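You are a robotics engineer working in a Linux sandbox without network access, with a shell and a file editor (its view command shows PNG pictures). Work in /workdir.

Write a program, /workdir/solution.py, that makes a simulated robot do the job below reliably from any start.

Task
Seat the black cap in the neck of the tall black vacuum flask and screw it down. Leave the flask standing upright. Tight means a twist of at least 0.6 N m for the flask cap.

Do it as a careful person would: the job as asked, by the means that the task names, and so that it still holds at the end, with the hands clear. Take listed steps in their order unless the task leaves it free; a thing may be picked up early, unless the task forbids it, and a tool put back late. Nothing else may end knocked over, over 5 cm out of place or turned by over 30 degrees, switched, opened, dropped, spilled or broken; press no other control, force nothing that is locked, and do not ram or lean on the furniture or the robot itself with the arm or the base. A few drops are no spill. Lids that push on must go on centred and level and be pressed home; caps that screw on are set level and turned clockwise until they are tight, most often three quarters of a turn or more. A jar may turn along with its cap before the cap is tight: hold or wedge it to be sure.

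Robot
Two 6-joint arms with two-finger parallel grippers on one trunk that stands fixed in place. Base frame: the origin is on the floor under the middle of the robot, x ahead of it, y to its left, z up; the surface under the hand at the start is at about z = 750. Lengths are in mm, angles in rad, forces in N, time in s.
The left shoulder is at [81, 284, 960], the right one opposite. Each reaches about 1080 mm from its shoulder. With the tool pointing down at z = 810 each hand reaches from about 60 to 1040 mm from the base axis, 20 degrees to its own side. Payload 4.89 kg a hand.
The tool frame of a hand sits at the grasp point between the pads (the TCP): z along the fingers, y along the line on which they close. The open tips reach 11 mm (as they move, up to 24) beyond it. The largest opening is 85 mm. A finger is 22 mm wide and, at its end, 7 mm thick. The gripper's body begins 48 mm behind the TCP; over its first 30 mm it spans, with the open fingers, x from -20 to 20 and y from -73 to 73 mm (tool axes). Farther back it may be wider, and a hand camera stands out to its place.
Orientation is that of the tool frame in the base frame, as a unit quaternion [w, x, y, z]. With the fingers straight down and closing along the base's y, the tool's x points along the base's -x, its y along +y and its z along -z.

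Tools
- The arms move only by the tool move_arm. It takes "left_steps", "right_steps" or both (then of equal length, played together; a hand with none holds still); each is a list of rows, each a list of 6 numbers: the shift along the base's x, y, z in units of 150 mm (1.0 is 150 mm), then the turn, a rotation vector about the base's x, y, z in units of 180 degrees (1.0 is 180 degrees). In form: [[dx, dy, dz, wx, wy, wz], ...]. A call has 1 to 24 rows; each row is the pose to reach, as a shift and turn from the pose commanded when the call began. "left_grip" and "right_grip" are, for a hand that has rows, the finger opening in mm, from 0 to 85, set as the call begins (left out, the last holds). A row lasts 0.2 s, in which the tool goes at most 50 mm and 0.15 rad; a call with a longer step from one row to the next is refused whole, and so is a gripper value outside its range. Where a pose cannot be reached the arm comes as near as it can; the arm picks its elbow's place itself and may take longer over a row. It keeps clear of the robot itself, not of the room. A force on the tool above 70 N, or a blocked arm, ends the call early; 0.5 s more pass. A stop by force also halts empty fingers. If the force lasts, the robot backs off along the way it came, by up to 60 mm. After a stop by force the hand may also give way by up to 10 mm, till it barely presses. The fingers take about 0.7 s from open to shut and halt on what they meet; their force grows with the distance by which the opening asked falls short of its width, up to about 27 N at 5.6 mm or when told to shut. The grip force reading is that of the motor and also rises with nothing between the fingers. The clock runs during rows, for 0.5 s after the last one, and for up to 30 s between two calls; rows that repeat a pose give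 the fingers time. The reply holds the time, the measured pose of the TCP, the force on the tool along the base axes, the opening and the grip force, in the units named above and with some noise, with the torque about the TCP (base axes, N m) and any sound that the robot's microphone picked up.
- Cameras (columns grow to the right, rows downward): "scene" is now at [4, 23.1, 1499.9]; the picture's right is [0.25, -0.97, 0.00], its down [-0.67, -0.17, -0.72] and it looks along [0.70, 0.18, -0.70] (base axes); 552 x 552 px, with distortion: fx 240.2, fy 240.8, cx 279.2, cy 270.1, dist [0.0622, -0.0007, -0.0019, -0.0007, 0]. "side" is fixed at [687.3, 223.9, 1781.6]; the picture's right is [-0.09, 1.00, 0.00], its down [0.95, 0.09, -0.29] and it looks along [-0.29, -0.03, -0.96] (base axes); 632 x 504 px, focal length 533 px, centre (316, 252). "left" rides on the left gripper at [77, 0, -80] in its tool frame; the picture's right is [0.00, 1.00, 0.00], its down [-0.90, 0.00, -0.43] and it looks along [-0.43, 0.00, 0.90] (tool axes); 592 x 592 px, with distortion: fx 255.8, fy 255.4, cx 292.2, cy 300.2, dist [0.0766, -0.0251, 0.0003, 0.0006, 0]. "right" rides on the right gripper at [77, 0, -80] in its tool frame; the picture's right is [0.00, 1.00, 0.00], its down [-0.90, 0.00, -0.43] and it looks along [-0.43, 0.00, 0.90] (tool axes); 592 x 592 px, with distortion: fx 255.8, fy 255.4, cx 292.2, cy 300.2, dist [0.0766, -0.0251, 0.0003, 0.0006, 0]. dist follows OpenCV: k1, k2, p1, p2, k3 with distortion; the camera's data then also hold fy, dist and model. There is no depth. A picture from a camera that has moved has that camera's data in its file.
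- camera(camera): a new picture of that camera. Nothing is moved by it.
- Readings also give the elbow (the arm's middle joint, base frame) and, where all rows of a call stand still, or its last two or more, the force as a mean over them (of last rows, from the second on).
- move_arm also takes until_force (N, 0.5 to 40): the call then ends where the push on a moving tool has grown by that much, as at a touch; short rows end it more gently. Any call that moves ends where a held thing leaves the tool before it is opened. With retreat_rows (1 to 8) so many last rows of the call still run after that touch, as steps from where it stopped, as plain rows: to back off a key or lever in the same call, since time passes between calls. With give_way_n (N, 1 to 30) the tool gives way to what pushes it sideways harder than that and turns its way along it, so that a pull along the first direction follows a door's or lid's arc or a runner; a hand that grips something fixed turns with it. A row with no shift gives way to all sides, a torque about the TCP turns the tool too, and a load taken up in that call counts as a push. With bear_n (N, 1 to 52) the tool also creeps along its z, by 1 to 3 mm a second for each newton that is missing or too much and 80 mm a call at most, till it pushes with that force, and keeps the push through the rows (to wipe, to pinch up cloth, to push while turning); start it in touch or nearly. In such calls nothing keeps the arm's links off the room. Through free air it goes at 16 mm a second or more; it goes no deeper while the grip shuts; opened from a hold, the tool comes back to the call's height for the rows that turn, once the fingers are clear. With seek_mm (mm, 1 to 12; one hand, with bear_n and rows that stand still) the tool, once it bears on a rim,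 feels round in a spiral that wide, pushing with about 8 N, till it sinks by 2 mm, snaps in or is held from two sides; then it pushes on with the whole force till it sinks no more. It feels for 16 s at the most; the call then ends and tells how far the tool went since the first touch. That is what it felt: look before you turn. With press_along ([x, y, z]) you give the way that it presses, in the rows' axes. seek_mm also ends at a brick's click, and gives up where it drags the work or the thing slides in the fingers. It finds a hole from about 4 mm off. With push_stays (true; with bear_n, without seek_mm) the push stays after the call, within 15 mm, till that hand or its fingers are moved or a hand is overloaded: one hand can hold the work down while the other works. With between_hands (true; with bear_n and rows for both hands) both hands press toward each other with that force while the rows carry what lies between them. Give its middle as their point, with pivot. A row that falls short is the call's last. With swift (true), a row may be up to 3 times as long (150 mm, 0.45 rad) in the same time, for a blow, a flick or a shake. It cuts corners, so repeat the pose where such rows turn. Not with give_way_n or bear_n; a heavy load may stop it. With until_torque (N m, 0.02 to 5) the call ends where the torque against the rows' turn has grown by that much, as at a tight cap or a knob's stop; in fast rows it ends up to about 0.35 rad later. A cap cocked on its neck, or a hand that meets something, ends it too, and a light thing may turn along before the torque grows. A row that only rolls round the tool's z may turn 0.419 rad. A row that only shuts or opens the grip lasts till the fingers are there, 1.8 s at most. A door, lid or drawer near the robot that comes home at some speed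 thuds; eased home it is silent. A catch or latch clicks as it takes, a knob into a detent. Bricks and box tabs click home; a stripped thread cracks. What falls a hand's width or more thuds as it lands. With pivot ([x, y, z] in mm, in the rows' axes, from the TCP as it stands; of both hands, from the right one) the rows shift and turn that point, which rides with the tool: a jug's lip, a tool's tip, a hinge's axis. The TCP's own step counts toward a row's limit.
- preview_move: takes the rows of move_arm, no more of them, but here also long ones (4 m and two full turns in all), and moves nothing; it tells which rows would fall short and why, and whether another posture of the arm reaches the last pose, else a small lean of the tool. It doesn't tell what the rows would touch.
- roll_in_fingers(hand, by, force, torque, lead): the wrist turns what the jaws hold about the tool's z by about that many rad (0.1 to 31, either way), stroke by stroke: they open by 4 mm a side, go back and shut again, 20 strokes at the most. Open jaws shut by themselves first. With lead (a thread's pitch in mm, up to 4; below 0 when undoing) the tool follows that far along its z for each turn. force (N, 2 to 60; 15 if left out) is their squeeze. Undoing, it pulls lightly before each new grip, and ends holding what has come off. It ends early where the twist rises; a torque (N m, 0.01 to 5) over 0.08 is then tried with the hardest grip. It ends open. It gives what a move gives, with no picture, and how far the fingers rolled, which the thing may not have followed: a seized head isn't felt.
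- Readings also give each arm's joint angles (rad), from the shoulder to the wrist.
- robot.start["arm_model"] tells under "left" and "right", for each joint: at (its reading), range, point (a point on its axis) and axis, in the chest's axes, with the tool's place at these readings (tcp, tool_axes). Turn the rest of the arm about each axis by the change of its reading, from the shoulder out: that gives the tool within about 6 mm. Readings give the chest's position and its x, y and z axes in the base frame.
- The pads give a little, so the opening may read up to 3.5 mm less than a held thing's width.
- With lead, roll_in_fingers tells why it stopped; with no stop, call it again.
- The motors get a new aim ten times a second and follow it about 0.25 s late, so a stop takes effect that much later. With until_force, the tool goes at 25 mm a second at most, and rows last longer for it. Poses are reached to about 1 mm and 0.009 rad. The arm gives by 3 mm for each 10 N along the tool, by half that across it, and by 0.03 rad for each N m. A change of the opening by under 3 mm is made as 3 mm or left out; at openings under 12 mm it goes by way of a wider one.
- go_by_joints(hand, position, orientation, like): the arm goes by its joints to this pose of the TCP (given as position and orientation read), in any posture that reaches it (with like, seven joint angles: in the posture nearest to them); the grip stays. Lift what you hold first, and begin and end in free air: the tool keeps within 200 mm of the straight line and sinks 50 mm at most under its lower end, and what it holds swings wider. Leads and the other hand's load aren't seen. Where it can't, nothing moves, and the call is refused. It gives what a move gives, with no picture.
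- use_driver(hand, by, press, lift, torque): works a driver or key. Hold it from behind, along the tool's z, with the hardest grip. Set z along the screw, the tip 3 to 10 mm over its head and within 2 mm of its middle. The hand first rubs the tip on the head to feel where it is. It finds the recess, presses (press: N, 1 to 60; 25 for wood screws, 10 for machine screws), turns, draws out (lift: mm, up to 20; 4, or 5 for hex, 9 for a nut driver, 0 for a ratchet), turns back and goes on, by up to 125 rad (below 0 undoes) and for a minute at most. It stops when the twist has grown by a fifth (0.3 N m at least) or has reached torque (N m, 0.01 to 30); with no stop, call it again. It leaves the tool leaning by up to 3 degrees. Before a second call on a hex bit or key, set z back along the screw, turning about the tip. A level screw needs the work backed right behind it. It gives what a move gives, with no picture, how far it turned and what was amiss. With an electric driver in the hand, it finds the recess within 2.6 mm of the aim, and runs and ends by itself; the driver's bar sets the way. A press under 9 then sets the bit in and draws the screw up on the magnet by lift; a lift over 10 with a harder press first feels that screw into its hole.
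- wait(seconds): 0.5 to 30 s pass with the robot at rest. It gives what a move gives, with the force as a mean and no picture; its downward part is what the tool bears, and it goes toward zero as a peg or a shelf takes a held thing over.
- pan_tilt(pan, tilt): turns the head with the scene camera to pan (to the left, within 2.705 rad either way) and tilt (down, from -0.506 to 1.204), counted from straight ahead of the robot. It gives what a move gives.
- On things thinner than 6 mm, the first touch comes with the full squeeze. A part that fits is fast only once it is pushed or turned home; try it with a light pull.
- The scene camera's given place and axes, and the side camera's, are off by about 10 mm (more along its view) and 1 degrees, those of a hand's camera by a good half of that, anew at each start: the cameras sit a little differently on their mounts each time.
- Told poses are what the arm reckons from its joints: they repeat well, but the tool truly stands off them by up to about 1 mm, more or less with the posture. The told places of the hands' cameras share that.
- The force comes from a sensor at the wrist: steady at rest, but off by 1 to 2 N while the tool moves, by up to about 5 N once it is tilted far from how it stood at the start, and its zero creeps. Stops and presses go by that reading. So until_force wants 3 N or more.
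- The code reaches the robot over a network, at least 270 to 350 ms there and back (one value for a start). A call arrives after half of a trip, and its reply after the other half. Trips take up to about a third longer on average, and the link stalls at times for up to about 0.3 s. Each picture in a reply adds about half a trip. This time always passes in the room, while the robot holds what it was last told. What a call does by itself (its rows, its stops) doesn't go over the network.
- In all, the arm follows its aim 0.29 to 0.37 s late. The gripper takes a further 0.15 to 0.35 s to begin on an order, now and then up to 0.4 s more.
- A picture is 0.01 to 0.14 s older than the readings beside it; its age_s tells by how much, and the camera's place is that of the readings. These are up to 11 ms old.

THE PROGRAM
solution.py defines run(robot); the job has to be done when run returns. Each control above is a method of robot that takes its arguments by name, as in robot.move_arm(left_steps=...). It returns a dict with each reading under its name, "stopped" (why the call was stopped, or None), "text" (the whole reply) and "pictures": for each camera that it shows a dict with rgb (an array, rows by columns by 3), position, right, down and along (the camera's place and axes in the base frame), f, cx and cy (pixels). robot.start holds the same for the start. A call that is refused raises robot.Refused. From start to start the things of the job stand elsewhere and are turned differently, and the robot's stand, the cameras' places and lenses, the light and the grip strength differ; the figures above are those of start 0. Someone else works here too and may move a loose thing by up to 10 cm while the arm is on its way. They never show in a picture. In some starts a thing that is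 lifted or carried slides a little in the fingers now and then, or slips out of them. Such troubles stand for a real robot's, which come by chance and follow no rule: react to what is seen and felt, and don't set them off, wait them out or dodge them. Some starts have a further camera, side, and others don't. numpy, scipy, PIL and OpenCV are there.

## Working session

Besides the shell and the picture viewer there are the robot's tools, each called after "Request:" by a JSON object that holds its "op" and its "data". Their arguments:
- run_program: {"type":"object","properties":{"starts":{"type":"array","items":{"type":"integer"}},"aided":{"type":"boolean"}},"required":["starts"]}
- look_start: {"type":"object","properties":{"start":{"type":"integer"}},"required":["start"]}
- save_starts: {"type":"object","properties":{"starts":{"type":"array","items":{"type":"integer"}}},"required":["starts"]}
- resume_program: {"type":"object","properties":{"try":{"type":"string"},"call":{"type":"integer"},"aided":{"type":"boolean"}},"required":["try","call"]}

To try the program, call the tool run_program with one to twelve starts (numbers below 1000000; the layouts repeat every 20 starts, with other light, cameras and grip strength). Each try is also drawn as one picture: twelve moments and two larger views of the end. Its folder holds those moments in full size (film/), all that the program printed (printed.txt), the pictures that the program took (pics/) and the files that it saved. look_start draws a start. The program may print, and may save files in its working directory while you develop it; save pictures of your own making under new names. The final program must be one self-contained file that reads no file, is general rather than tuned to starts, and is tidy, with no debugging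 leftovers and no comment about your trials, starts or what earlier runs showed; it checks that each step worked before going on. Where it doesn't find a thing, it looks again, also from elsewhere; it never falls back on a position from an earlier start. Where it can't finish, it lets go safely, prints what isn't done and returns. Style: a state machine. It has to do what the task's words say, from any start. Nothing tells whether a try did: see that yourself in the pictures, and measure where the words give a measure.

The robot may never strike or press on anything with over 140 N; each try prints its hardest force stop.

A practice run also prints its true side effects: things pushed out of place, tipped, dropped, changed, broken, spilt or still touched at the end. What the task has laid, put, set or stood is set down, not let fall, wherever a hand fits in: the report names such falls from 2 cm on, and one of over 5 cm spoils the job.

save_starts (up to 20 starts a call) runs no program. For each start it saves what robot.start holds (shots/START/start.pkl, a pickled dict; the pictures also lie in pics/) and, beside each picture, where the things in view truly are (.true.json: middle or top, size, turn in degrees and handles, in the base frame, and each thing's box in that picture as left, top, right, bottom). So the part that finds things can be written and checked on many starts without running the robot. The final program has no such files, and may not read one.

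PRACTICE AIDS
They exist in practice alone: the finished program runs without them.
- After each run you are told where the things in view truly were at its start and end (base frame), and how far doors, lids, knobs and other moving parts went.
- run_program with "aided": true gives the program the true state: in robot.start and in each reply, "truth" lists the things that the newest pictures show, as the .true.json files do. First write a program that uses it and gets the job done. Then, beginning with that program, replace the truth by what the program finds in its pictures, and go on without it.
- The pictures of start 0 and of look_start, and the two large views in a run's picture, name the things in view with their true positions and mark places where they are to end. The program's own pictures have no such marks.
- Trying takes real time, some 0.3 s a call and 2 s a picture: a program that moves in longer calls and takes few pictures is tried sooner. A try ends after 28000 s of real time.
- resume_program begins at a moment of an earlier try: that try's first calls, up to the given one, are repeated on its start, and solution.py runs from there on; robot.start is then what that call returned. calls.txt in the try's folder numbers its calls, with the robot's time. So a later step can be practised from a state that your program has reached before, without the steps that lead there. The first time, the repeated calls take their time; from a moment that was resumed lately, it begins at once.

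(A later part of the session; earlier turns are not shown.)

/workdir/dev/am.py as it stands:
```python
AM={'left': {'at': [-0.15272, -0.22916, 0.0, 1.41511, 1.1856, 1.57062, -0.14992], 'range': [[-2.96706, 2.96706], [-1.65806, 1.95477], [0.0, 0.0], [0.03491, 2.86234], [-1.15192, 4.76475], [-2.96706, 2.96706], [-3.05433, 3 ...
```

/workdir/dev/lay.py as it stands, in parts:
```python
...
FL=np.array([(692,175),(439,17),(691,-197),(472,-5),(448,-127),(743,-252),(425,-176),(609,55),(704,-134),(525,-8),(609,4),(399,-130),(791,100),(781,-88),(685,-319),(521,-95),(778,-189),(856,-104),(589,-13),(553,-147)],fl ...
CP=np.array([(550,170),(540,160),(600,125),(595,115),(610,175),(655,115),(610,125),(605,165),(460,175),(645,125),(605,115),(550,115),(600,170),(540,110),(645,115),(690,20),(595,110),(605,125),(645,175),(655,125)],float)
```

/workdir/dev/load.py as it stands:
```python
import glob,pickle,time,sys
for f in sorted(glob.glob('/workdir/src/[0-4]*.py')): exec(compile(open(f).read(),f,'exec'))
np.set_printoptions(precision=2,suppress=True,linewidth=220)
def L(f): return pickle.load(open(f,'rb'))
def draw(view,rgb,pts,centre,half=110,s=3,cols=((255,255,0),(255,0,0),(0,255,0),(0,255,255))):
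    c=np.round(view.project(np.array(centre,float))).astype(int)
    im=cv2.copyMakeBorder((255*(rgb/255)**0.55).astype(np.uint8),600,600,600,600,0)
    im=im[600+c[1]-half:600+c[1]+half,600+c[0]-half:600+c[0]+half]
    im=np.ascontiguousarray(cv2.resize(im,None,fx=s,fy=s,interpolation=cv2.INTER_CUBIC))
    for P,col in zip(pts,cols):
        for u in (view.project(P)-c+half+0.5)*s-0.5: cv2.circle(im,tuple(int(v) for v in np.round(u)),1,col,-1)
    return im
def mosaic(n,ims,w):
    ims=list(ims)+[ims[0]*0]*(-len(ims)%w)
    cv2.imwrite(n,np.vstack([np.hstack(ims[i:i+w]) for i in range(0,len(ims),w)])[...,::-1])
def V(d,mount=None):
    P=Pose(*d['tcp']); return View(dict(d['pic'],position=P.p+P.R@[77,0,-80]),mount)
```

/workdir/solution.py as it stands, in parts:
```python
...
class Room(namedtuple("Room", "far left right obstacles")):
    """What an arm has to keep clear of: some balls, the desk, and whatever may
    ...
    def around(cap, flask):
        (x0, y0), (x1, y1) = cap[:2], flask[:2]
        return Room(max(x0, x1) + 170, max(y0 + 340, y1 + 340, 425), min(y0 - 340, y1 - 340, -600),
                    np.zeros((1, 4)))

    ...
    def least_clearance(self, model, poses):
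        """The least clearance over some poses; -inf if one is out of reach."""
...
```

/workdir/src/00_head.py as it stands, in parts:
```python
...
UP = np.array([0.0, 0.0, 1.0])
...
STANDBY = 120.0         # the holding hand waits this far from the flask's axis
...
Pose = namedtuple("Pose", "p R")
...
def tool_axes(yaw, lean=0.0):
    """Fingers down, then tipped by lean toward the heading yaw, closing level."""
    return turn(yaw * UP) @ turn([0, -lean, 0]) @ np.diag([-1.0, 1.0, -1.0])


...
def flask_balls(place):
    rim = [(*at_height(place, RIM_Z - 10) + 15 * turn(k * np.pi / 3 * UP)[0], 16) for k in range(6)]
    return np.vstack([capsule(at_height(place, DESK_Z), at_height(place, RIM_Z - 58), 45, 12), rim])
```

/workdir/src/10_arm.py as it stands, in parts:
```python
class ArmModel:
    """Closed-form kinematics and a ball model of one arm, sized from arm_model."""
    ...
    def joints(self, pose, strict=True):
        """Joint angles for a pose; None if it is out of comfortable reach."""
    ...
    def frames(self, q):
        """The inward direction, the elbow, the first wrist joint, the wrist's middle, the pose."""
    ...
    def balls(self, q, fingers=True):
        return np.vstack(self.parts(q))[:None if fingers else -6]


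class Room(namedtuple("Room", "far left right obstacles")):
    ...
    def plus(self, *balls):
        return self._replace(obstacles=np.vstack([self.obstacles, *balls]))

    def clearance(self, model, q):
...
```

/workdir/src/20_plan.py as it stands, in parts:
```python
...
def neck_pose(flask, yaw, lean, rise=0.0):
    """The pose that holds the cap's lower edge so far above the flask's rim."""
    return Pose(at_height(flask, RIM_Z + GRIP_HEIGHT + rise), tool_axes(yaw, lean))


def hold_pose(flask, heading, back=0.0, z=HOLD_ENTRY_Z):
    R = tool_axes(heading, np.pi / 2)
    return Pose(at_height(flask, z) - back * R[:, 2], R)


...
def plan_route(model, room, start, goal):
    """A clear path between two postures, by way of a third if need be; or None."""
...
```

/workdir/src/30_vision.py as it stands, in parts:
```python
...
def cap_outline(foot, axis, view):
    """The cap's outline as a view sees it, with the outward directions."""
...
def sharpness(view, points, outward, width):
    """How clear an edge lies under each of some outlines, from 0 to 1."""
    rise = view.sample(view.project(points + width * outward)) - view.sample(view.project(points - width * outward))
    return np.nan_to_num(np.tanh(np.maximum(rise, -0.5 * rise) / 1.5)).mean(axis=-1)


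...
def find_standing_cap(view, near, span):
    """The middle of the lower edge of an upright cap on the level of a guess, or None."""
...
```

```bash
cd /workdir && cat dev/lay.py | cut -c1-300; cut -c1-200 runs/018_start101/log.txt | head -30; cat > /tmp/t1.py <<'E'
import sys; sys.path.insert(0,'/workdir/dev')
from load import *
from am import AM
d=L('/workdir/shots/1/start.pkl')
M={n:ArmModel(n,d['arm_model'][n],np.array(d['chest position'])) for n in('left','right')}
for n in M: print(n,M[n].low,M[n].high,M[n].base,M[n].upper,M[n].fore,M[n].offset,M[n].wrist,M[n].tool)
for s in range(20):
    d=L(f'/workdir/shots/{s}/start.pkl'); print(s,d['left_elbow'],d['right_elbow'],d['left_position'],d['right_position'],d['chest position'])
m=M['right']; q=m.joints(hold_pose(np.array([439,17,1045.]),np.radians(15.67),STANDBY)); print(q,m.frames(q)[1:4])
E
python3 /tmp/t1.py
```

```text
import numpy as np
FL=np.array([(692,175),(439,17),(691,-197),(472,-5),(448,-127),(743,-252),(425,-176),(609,55),(704,-134),(525,-8),(609,4),(399,-130),(791,100),(781,-88),(685,-319),(521,-95),(778,-189),(856,-104),(589,-13),(553,-147)],float)
CP=np.array([(550,170),(540,160),(600,125),(595,115),(610,175),(655,115),(610,125),(605,165),(460,175),(645,125),(605,115),(550,115),(600,170),(540,110),(645,115),(690,20),(595,110),(605,125),(645,175),(655,125)],float)
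  pic 0 left va [439.0, 17.0, 897.0] y-32.0 t0
  pic 1 right va [439.0, 17.0, 897.0] y-32.0 t0
STATE survey va [439.0, 17.0, 897.0] y-32.0 t0
  pic 2 scene va [439.0, 17.0, 897.0] y-32.0 t0
  pic 3 side va [439.0, 17.0, 897.0] y-32.0 t0
  pic 4 left va [439.0, 17.0, 897.0] y-32.0 t0
  pic 5 right va [439.0, 17.0, 897.0] y-32.0 t0
  cpu 1.3 flask [ 440.   34. 1045.] cap [536. 178. 750.] off None lean None None None turned 0.0
STATE assign_hands va [439.0, 17.0, 897.0] y-32.0 t0
  cpu 0.6 flask [ 440.   34. 1045.] cap [536. 178. 750.] off None lean 0.0 left None turned 0.0
STATE calibrate va [439.0, 17.0, 897.0] y-32.0 t0
     9.3 move l n14 [525.6, -17.8, 1234.3] w85.0 g0.0 F[0.5, 0.8, 0.1] T[-0.12, 0.08, 0.01] 
  pic 6 left va [439.0, 17.0, 897.0] y-32.0 t0
    12.2 move r n4 [540.5, -259.7, 1200.1] w85.0 g0.0 F[-0.2, 0.4, -0.2] T[-0.07, 0.0, 0.01] 
    13.9 move l n3 [493.2, -12.6, 1215.2] w85.0 g0.0 F[0.5, -0.1, -0.2] T[0.02, 0.06, 0.02] 
  pic 7 left va [439.0, 17.0, 897.0] y-32.0 t0
    16.6 move l n5 [446.9, -65.7, 1165.7] w85.0 g0.0 F[1.3, 0.4, 0.0] T[-0.07, 0.18, 0.02] 
  pic 8 left va [439.0, 17.0, 897.0] y-32.0 t0
    19.6 move l n6 [521.7, 51.9, 1164.7] w85.0 g0.1 F[0.9, 0.1, -0.3] T[-0.02, 0.13, 0.01] 
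  pic 9 left va [439.0, 17.0, 897.0] y-32.0 t0 cap [550.0, 170.0, 773.0] y90.0 t0
    23.7 move l n12 [474.7, 55.0, 1120.2] w85.0 g0.0 F[1.3, 0.2, 0.5] T[-0.03, 0.18, 0.01] 
  pic 10 left va [439.0, 17.0, 897.0] y-32.0 t0 cap [550.0, 170.0, 773.0] y90.0 t0
    29.9 move l n22 [424.2, -24.0, 1120.1] w85.0 g0.0 F[0.5, 0.5, -0.4] T[-0.06, 0.09, 0.01] 
  pic 11 left va [439.0, 17.0, 897.0] y-32.0 t0 cap [550.0, 170.0, 773.0] y90.0 t0
    34.0 move l n12 [535.3, -39.1, 1134.6] w85.0 g0.1 F[0.6, 0.2, 0.0] T[-0.04, 0.08, 0.02] 
  pic 12 left va [439.0, 17.0, 897.0] y-32.0 t0 cap [550.0, 170.0, 773.0] y90.0 t0
    37.0 move l n6 [425.1, 30.1, 1124.9] w85.0 g0.0 F[0.4, 0.9, 0.2] T[-0.14, 0.05, 0.01] 
  pic 13 left va [439.0, 17.0, 897.0] y-32.0 t0 cap [550.0, 170.0, 773.0] y90.0 t0
    39.5 move l n4 [476.4, -1.7, 1119.8] w85.0 g0.0 F[-0.3, 0.9, 0.0] T[-0.15, -0.04, 0.0] 
  pic 14 left va [439.0, 17.0, 897.0] y-32.0 t0 cap [550.0, 170.0, 773.0] y90.0 t0
left [-2.89 -1.58  0.3  -1.07  0.4  -2.85] [2.89 1.87 2.78 4.68 2.74 2.85] [ 60.  420.  960.1] 425.0008868327454 392.0425674805051 133.99807999999996 100.03466999999999 242.03654
right [-2.89 -1.58  0.3  -1.07  0.4  -2.85] [2.89 1.87 2.78 4.68 2.74 2.85] [  60.  -420.   960.1] 424.9790808868978 391.9545187579831 133.99616999999998 100.01875999999997 242.11529
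0 [-34.0, 398.0, 1373.9] [55.0, -414.9, 1385.0] [442.8, 343.1, 1278.8] [386.1, -38.4, 1213.9] [0.1, 0.0, 959.9]
1 [-13.9, 410.0, 1378.0] [38.9, -420.0, 1385.0] [472.5, 300.9, 1223.3] [453.4, -138.8, 1220.8] [0.0, -0.0, 960.1]
2 [-0.9, 441.1, 1380.0] [-15.1, -427.1, 1378.0] [366.2, 128.4, 1280.3] [424.0, -213.4, 1263.4] [-0.1, 0.0, 959.9]
3 [-4.0, 413.0, 1380.1] [33.0, -421.9, 1383.9] [480.0, 288.9, 1219.5] [450.2, -149.7, 1233.7] [-0.0, -0.0, 960.0]
4 [0.1, 427.9, 1381.0] [19.0, -425.0, 1382.9] [436.4, 185.8, 1225.8] [443.2, -168.7, 1242.7] [-0.1, 0.1, 960.2]
5 [63.1, 410.9, 1385.1] [12.1, -414.0, 1382.0] [462.2, 106.0, 1210.6] [484.9, -281.5, 1258.3] [0.0, -0.1, 959.8]
6 [24.1, 432.1, 1383.0] [-8.9, -411.0, 1379.0] [376.0, 96.1, 1272.9] [475.1, -298.7, 1230.8] [-0.1, 0.0, 960.1]
7 [18.9, 410.1, 1382.9] [35.9, -426.1, 1383.8] [508.3, 319.7, 1233.1] [382.4, -64.0, 1217.5] [-0.1, -0.1, 959.7]
8 [13.0, 436.0, 1382.1] [-6.1, -413.1, 1380.0] [372.8, 108.6, 1271.8] [483.3, -283.7, 1184.4] [-0.0, 0.1, 960.2]
9 [5.8, 427.2, 1382.0] [52.0, -414.0, 1385.1] [438.9, 179.7, 1227.7] [516.6, -217.5, 1200.2] [0.0, 0.1, 959.9]
10 [15.1, 424.9, 1383.0] [19.3, -434.9, 1383.1] [441.3, 174.2, 1243.5] [376.4, -91.9, 1238.0] [0.1, -0.1, 959.9]
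11 [21.0, 425.0, 1383.1] [27.9, -415.0, 1383.9] [444.9, 161.7, 1225.9] [497.9, -258.7, 1245.6] [0.1, 0.1, 959.9]
12 [-34.0, 406.1, 1374.1] [90.1, -397.0, 1383.0] [463.2, 316.6, 1177.8] [469.9, -63.9, 1186.0] [0.1, 0.0, 960.0]
13 [23.0, 424.0, 1383.0] [-4.9, -427.0, 1380.1] [446.9, 158.3, 1217.4] [428.5, -202.1, 1260.6] [-0.0, 0.1, 959.9]
14 [61.0, 411.0, 1385.0] [-54.9, -388.9, 1368.0] [385.5, 43.4, 1262.7] [429.1, -359.8, 1261.1] [0.0, 0.1, 959.9]
15 [3.9, 440.0, 1381.1] [5.9, -426.0, 1382.1] [371.6, 113.2, 1252.1] [435.1, -188.9, 1258.7] [-0.0, 0.0, 960.1]
16 [38.0, 419.9, 1385.1] [60.1, -413.0, 1385.2] [453.6, 139.0, 1215.6] [565.7, -399.7, 1180.0] [-0.1, -0.0, 960.1]
17 [-14.1, 445.1, 1377.9] [12.0, -415.0, 1382.1] [362.3, 137.0, 1267.1] [492.6, -267.4, 1202.4] [-0.2, -0.1, 960.1]
18 [-0.9, 426.0, 1380.9] [-5.9, -442.0, 1379.0] [429.6, 201.5, 1273.5] [364.0, -133.0, 1280.0] [0.1, -0.1, 959.9]
19 [18.0, 435.0, 1383.0] [-2.0, -414.1, 1380.2] [378.3, 88.1, 1222.2] [485.3, -280.8, 1185.0] [-0.1, -0.1, 960.1]
[1.08 0.63 2.35 4.55 2.37 0.  ] (array([ 178.96, -198.92, 1303.  ]), array([ 208.34, -144.3 ,  915.98]), array([  90.34,  -80.81, 1016.  ]))
```

View /workdir/runs/018_start101/film/10_106s.png

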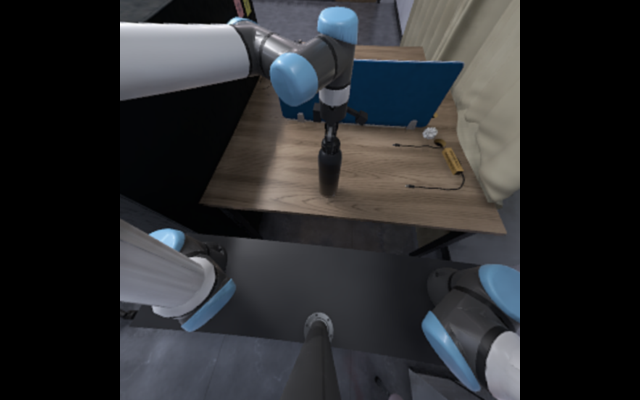

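```bash
cd /workdir && cat > /tmp/t1.py <<'E'
import sys; sys.path.insert(0,'/workdir/dev')
from load import *
from lay import *
d=L('/workdir/shots/1/start.pkl')
M={n:ArmModel(n,d['arm_model'][n],np.array(d['chest position'])) for n in('left','right')}
for s in (1,3,4,6,11,0,17):
  fl=np.append(FL[s],1045.); room=Room.around(CP[s],FL[s])
  for n in M:
    m=M[n]; print(s,FL[s],n)
    for h in range(-180,180,15):
        ps=[hold_pose(fl,np.radians(h),b) for b in(STANDBY,0)]
        f=room.least_clearance(m,ps)
        if f>10: q=m.joints(ps[0]); print('   ',h,'free %.0f'%f,q,m.joints(ps[1]),'elbow',m.frames(q)[1].round(),'wrist',m.frames(q)[3].round())
E
python3 /tmp/t1.py; grep -n "heading\|azim" runs/016*/solution.py | head -20
```

```text
1 [439.  17.] left
    -15 free 32 [1.03 0.62 2.44 4.63 2.34 0.  ] [0.8  0.65 2.27 4.49 2.11 0.  ] elbow [ 187.  209. 1307.] wrist [  89.  111. 1016.]
1 [439.  17.] right
    15 free 34 [1.09 0.63 2.34 4.54 2.4  0.  ] [0.86 0.68 2.17 4.42 2.17 0.  ] elbow [ 177. -197. 1302.] wrist [  89.  -77. 1016.]
3 [472.  -5.] left
    -15 free 41 [0.98 0.63 2.36 4.56 2.29 0.  ] [0.78 0.68 2.17 4.42 2.08 0.  ] elbow [ 200.  213. 1304.] wrist [ 122.   89. 1016.]
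    0 free 11 [1.14 0.7  2.1  4.37 2.71 0.  ] [0.89 0.73 2.01 4.31 2.46 0.  ] elbow [ 176.  172. 1285.] wrist [ 110.   -5. 1016.]
3 [472.  -5.] right
    0 free 13 [1.12 0.69 2.13 4.39 2.7  0.  ] [0.88 0.72 2.04 4.33 2.45 0.  ] elbow [ 177. -176. 1287.] wrist [ 110.   -5. 1016.]
    15 free 40 [0.96 0.62 2.39 4.58 2.27 0.  ] [0.76 0.67 2.19 4.44 2.07 0.  ] elbow [ 203. -217. 1305.] wrist [ 122.  -99. 1016.]
4 [ 448. -127.] left
    -75 free 86 [ 0.2   0.64  2.31  4.52  0.46 -0.  ] [ 0.47  0.72  2.03  4.32  0.73 -0.  ] elbow [ 309.  369. 1301.] wrist [ 354.  223. 1016.]
    -60 free 100 [ 0.4   0.62  2.43  4.62  0.93 -0.  ] [ 0.58  0.7   2.09  4.36  1.11 -0.  ] elbow [ 287.  324. 1306.] wrist [ 267.  187. 1016.]
    -45 free 89 [ 0.71  0.62  2.41  4.6   1.5  -0.  ] [ 0.73  0.71  2.08  4.36  1.52 -0.  ] elbow [ 247.  258. 1306.] wrist [ 192.  129. 1016.]
    -30 free 61 [1.   0.65 2.26 4.48 2.05 0.  ] [0.88 0.74 1.99 4.3  1.93 0.  ] elbow [ 199.  202. 1297.] wrist [ 134.   54. 1016.]
    -15 free 37 [1.19 0.73 2.02 4.31 2.5  0.  ] [1.   0.79 1.85 4.21 2.3  0.  ] elbow [ 166.  158. 1277.] wrist [  98.  -33. 1016.]
4 [ 448. -127.] right
6 [ 425. -176.] left
    -75 free 76 [ 0.36  0.65  2.28  4.5   0.62 -0.  ] [ 0.59  0.75  1.96  4.28  0.85 -0.  ] elbow [ 300.  329. 1299.] wrist [ 331.  174. 1016.]
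    -60 free 111 [ 0.58  0.63  2.36  4.56  1.11 -0.  ] [ 0.71  0.73  2.01  4.31  1.23 -0.  ] elbow [ 269.  282. 1304.] wrist [ 244.  138. 1016.]
    -45 free 84 [0.88 0.64 2.3  4.52 1.66 0.  ] [0.85 0.74 1.98 4.29 1.64 0.  ] elbow [ 223.  225. 1300.] wrist [ 169.   80. 1016.]
    -30 free 57 [1.12 0.69 2.13 4.39 2.17 0.  ] [0.98 0.78 1.88 4.23 2.03 0.  ] elbow [ 178.  176. 1288.] wrist [ 111.    5. 1016.]
    -15 free 27 [1.27 0.78 1.87 4.22 2.58 0.  ] [1.08 0.84 1.72 4.13 2.39 0.  ] elbow [ 149.  134. 1262.] wrist [  75.  -82. 1016.]
6 [ 425. -176.] right
11 [ 399. -130.] left
    -75 free 36 [ 0.25  0.62  2.42  4.61  0.51 -0.  ] [ 0.53  0.69  2.12  4.38  0.79 -0.  ] elbow [ 299.  359. 1306.] wrist [ 305.  220. 1016.]
    -45 free 80 [0.84 0.62 2.45 4.64 1.63 0.  ] [0.82 0.69 2.14 4.4  1.61 0.  ] elbow [ 224.  237. 1307.] wrist [ 143.  126. 1016.]
    -30 free 52 [1.13 0.65 2.27 4.49 2.18 0.  ] [0.97 0.72 2.04 4.33 2.02 0.  ] elbow [ 170.  187. 1298.] wrist [  85.   51. 1016.]
    -15 free 24 [1.3  0.73 2.01 4.31 2.61 0.  ] [1.09 0.78 1.88 4.23 2.4  0.  ] elbow [ 137.  147. 1277.] wrist [  49.  -36. 1016.]
11 [ 399. -130.] right
0 [692. 175.] left
    -15 free 50 [ 0.06  0.62  2.41  4.6   1.37 -0.  ] [ 0.12  0.71  2.07  4.35  1.43 -0.  ] elbow [ 307.  405. 1306.] wrist [ 342.  269. 1016.]
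    0 free 68 [0.36 0.65 2.28 4.5  1.93 0.  ] [0.27 0.73 2.   4.3  1.84 0.  ] elbow [ 300.  330. 1299.] wrist [ 330.  175. 1016.]
    15 free 44 [0.57 0.71 2.06 4.34 2.4  0.  ] [0.39 0.78 1.87 4.22 2.22 0.  ] elbow [ 295.  271. 1281.] wrist [ 342.   81. 1016.]
0 [692. 175.] right
    0 free 36 [0.94 1.   1.34 3.91 2.51 0.  ] [0.8  1.12 1.08 3.77 2.37 0.  ] elbow [ 272. -131. 1189.] wrist [ 330.  175. 1016.]
    15 free 74 [0.82 0.88 1.63 4.08 2.13 0.  ] [0.73 1.02 1.29 3.89 2.03 0.  ] elbow [ 282. -180. 1232.] wrist [ 342.   81. 1016.]
    30 free 96 [0.66 0.81 1.81 4.18 1.7  0.  ] [0.63 0.97 1.41 3.95 1.68 0.  ] elbow [ 303. -233. 1254.] wrist [ 378.   -6. 1016.]
    45 free 118 [ 0.47  0.79  1.86  4.21  1.25 -0.  ] [ 0.53  0.96  1.45  3.97  1.31 -0.  ] elbow [ 329. -285. 1260.] wrist [ 436.  -81. 1016.]
    60 free 116 [ 0.3   0.82  1.78  4.16  0.83 -0.  ] [ 0.44  0.98  1.39  3.94  0.96 -0.  ] elbow [ 356. -327. 1251.] wrist [ 511. -139. 1016.]
    75 free 112 [ 0.2   0.9   1.57  4.04  0.46 -0.  ] [ 0.37  1.04  1.25  3.86  0.63 -0.  ] elbow [ 387. -354. 1224.] wrist [ 598. -175. 1016.]
17 [ 856. -104.] left
    -60 free 28 [ 0.12  1.    1.35  3.92  0.65 -0.  ] [ 0.25  1.19  0.91  3.68  0.78 -0.  ] elbow [ 414.  377. 1191.] wrist [ 675.  210. 1016.]
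    -45 free 64 [ 0.24  0.92  1.53  4.02  1.02 -0.  ] [ 0.33  1.13  1.05  3.75  1.11 -0.  ] elbow [ 388.  341. 1218.] wrist [ 600.  152. 1016.]
    -30 free 112 [ 0.39  0.9   1.57  4.04  1.44 -0.  ] [ 0.41  1.12  1.08  3.77  1.46 -0.  ] elbow [ 369.  293. 1224.] wrist [ 542.   77. 1016.]
    -15 free 92 [0.55 0.95 1.47 3.99 1.86 0.  ] [0.5  1.15 1.01 3.73 1.81 0.  ] elbow [ 354.  240. 1209.] wrist [ 506.  -10. 1016.]
    0 free 67 [0.68 1.05 1.23 3.85 2.25 0.  ] [0.58 1.24 0.8  3.62 2.15 0.  ] elbow [ 347.  188. 1171.] wrist [ 494. -104. 1016.]
    15 free 24 [0.77 1.24 0.81 3.62 2.6  0.  ] [0.64 1.45 0.38 3.39 2.47 0.  ] elbow [ 349.  140. 1097.] wrist [ 506. -198. 1016.]
17 [ 856. -104.] right
    -30 free 12 [0.61 1.08 1.17 3.82 2.7  0.  ] [0.46 1.16 0.98 3.72 2.55 0.  ] elbow [ 368. -207. 1162.] wrist [ 542.   77. 1016.]
    -15 free 55 [0.52 0.92 1.52 4.01 2.35 0.  ] [0.39 1.05 1.24 3.86 2.23 0.  ] elbow [ 354. -252. 1216.] wrist [ 506.  -10. 1016.]
    0 free 83 [0.38 0.83 1.76 4.15 1.95 0.  ] [0.31 0.98 1.4  3.95 1.88 0.  ] elbow [ 350. -305. 1248.] wrist [ 494. -104. 1016.]
    15 free 105 [ 0.19  0.78  1.88  4.23  1.5  -0.  ] [ 0.2   0.94  1.48  3.99  1.51 -0.  ] elbow [ 353. -364. 1263.] wrist [ 506. -198. 1016.]
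    30 free 121 [ 0.    0.78  1.87  4.22  1.05 -0.  ] [ 0.1   0.94  1.48  3.99  1.15 -0.  ] elbow [ 359. -419. 1262.] wrist [ 542. -285. 1016.]
    45 free 52 [-0.14  0.83  1.74  4.14  0.65 -0.  ] [ 0.02  0.98  1.39  3.94  0.8  -0.  ] elbow [ 372. -463. 1246.] wrist [ 600. -360. 1016.]
runs/016_start58/solution.py:55:    """Fingers down, then tipped by lean toward the heading yaw, closing level."""
runs/016_start58/solution.py:110:        heading = np.arctan2(d[1], d[0]) + self.side * np.arcsin(self.offset / reach)
runs/016_start58/solution.py:111:        out = np.array([np.cos(heading), np.sin(heading), 0.0])
runs/016_start58/solution.py:121:        q = np.array([-self.side * heading, lift, elbow, lift + elbow - pitch, bend, roll])
runs/016_start58/solution.py:126:        heading, pitch = -self.side * q[0], q[1] + q[2] - q[3]
runs/016_start58/solution.py:127:        out = np.array([np.cos(heading), np.sin(heading), 0.0])
runs/016_start58/solution.py:206:Stance = namedtuple("Stance", "heading seat_yaw first_yaw last_yaw")
runs/016_start58/solution.py:210:    """The heading of a tool that points down at a place, its wrist roll centred."""
runs/016_start58/solution.py:223:def hold_pose(flask, heading, back=0.0, z=HOLD_ENTRY_Z):
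runs/016_start58/solution.py:224:    R = tool_axes(heading, np.pi / 2)
runs/016_start58/solution.py:261:    for heading in bearing(holder, flask) + np.radians(np.arange(-110, 111, 10)):
runs/016_start58/solution.py:262:        poses = [hold_pose(flask, heading, back) for back in (STANDBY, STANDBY / 2, 0)]
runs/016_start58/solution.py:263:        poses.append(hold_pose(flask, heading, z=HOLD_ENTRY_Z - 25))
runs/016_start58/solution.py:275:                best, best_score = Stance(heading, *yaws[[seats[0], arc[0], arc[-1]]]), score
runs/016_start59/solution.py:55:    """Fingers down, then tipped by lean toward the heading yaw, closing level."""
runs/016_start59/solution.py:110:        heading = np.arctan2(d[1], d[0]) + self.side * np.arcsin(self.offset / reach)
runs/016_start59/solution.py:111:        out = np.array([np.cos(heading), np.sin(heading), 0.0])
runs/016_start59/solution.py:121:        q = np.array([-self.side * heading, lift, elbow, lift + elbow - pitch, bend, roll])
runs/016_start59/solution.py:126:        heading, pitch = -self.side * q[0], q[1] + q[2] - q[3]
runs/016_start59/solution.py:127:        out = np.array([np.cos(heading), np.sin(heading), 0.0])
```

```bash
cd /workdir && cat > /tmp/t1.py <<'E'
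import sys; sys.path.insert(0,'/workdir/dev')
from load import *
from lay import *
d=L('/workdir/shots/1/start.pkl')
M={n:ArmModel(n,d['arm_model'][n],np.array(d['chest position'])) for n in('left','right')}
fl=np.array([439.25,16.84,1045.]); room=Room.around(np.array([536,178]),np.array([440,34]))
T=M['left'];H=M['right']
tb=T.balls(T.joints(neck_pose(fl,np.radians(87.29),0,-17)))
q0=H.joints(Pose(np.array([540,-260,1200.]),tool_axes(0))); q1=H.joints(hold_pose(fl,np.radians(15.67),STANDBY))
t=time.time(); path=plan_route(H,room.plus(flask_balls(fl),tb),q0,q1); print(time.time()-t,len(path))
for q in path[::3]: f=H.frames(q); print(q,f[1].round(),f[4].p.round())
t=time.time()
for i in range(200): room.clearance(H,q0)
print((time.time()-t)/200)
E
python3 /tmp/t1.py
```

```text
4.109893798828125 51
[ 0.1  -0.04  1.45  1.52  1.59  0.03] [  44. -422. 1385.] [ 541. -243. 1216.]
[ 0.22 -0.16  1.54  1.8   1.65 -0.02] [  -4. -435. 1380.] [ 530. -194. 1274.]
[ 0.35 -0.27  1.62  2.08  1.7  -0.08] [ -48. -460. 1369.] [ 496. -150. 1344.]
[ 0.48 -0.39  1.71  2.37  1.76 -0.14] [ -83. -495. 1353.] [ 439. -122. 1420.]
[ 0.61 -0.51  1.79  2.65  1.82 -0.2 ] [-109. -538. 1332.] [ 361. -118. 1492.]
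[ 0.74 -0.62  1.88  2.93  1.87 -0.25] [-124. -587. 1305.] [ 272. -144. 1552.]
[ 0.87 -0.74  1.96  3.21  1.93 -0.31] [-126. -639. 1274.] [ 183. -201. 1593.]
[ 1.   -0.86  2.04  3.49  1.99 -0.37] [-115. -690. 1238.] [ 105. -285. 1608.]
[ 1.12 -0.98  2.13  3.78  2.05 -0.43] [ -92. -737. 1198.] [  51. -386. 1594.]
[ 1.25 -1.09  2.21  4.06  2.1  -0.49] [ -58. -778. 1156.] [  24. -492. 1551.]
[ 1.23 -0.87  2.23  4.12  2.14 -0.42] [ -49. -725. 1235.] [  71. -378. 1542.]
[ 1.21 -0.64  2.25  4.19  2.17 -0.36] [ -31. -658. 1300.] [ 120. -273. 1508.]
[ 1.18 -0.42  2.27  4.25  2.21 -0.3 ] [  -5. -580. 1349.] [ 168. -182. 1452.]
[ 1.16 -0.19  2.29  4.32  2.24 -0.23] [  28. -495. 1377.] [ 214. -108. 1376.]
[ 1.14  0.03  2.3   4.38  2.28 -0.17] [  66. -408. 1385.] [ 255.  -54. 1287.]
[ 1.11  0.26  2.32  4.45  2.31 -0.11] [ 108. -323. 1371.] [ 289.  -22. 1188.]
[ 1.09  0.48  2.34  4.51  2.35 -0.04] [ 151. -245. 1337.] [ 313.  -11. 1084.]
0.0006331479549407958
```

View /workdir/start0/pics/000_side.png

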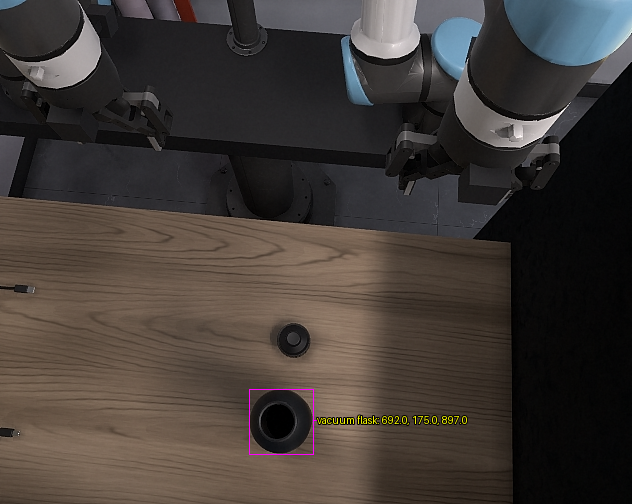

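```bash
cd /workdir && cat > /tmp/t1.py <<'E'
import sys; sys.path.insert(0,'/workdir/dev')
from load import *
ims=[]
for f in sorted(glob.glob('/workdir/runs/018*/*check*.pkl')):
    d=L(f); v=V(d,d['mount']); c=np.array(d['truth']['flask cap']['centre']); foot=c-[0,0,22.5]
    P,o=cap_outline(foot,UP,v); print(f[-32:],sharpness(v,P,o,1.2),find_standing_cap(v,foot,15),foot)
    ims.append(draw(v,d['pic']['rgb'],[P[::3]],c,half=110,s=2))
mosaic('/tmp/m.png',ims,3)
E
python3 /tmp/t1.py
```

```text
s/018_start100/23_check_left.pkl 0.56875706 [ 693.68  175.6  1023.5 ] [ 693.   175.  1023.5]
/018_start102/23_check_right.pkl 0.51254934 [ 692.38 -195.5  1023.5 ] [ 691.  -197.  1023.5]
s/018_start103/23_check_left.pkl 0.67321724 [ 471.22   -4.19 1023.5 ] [ 472.    -4.  1023.5]
```

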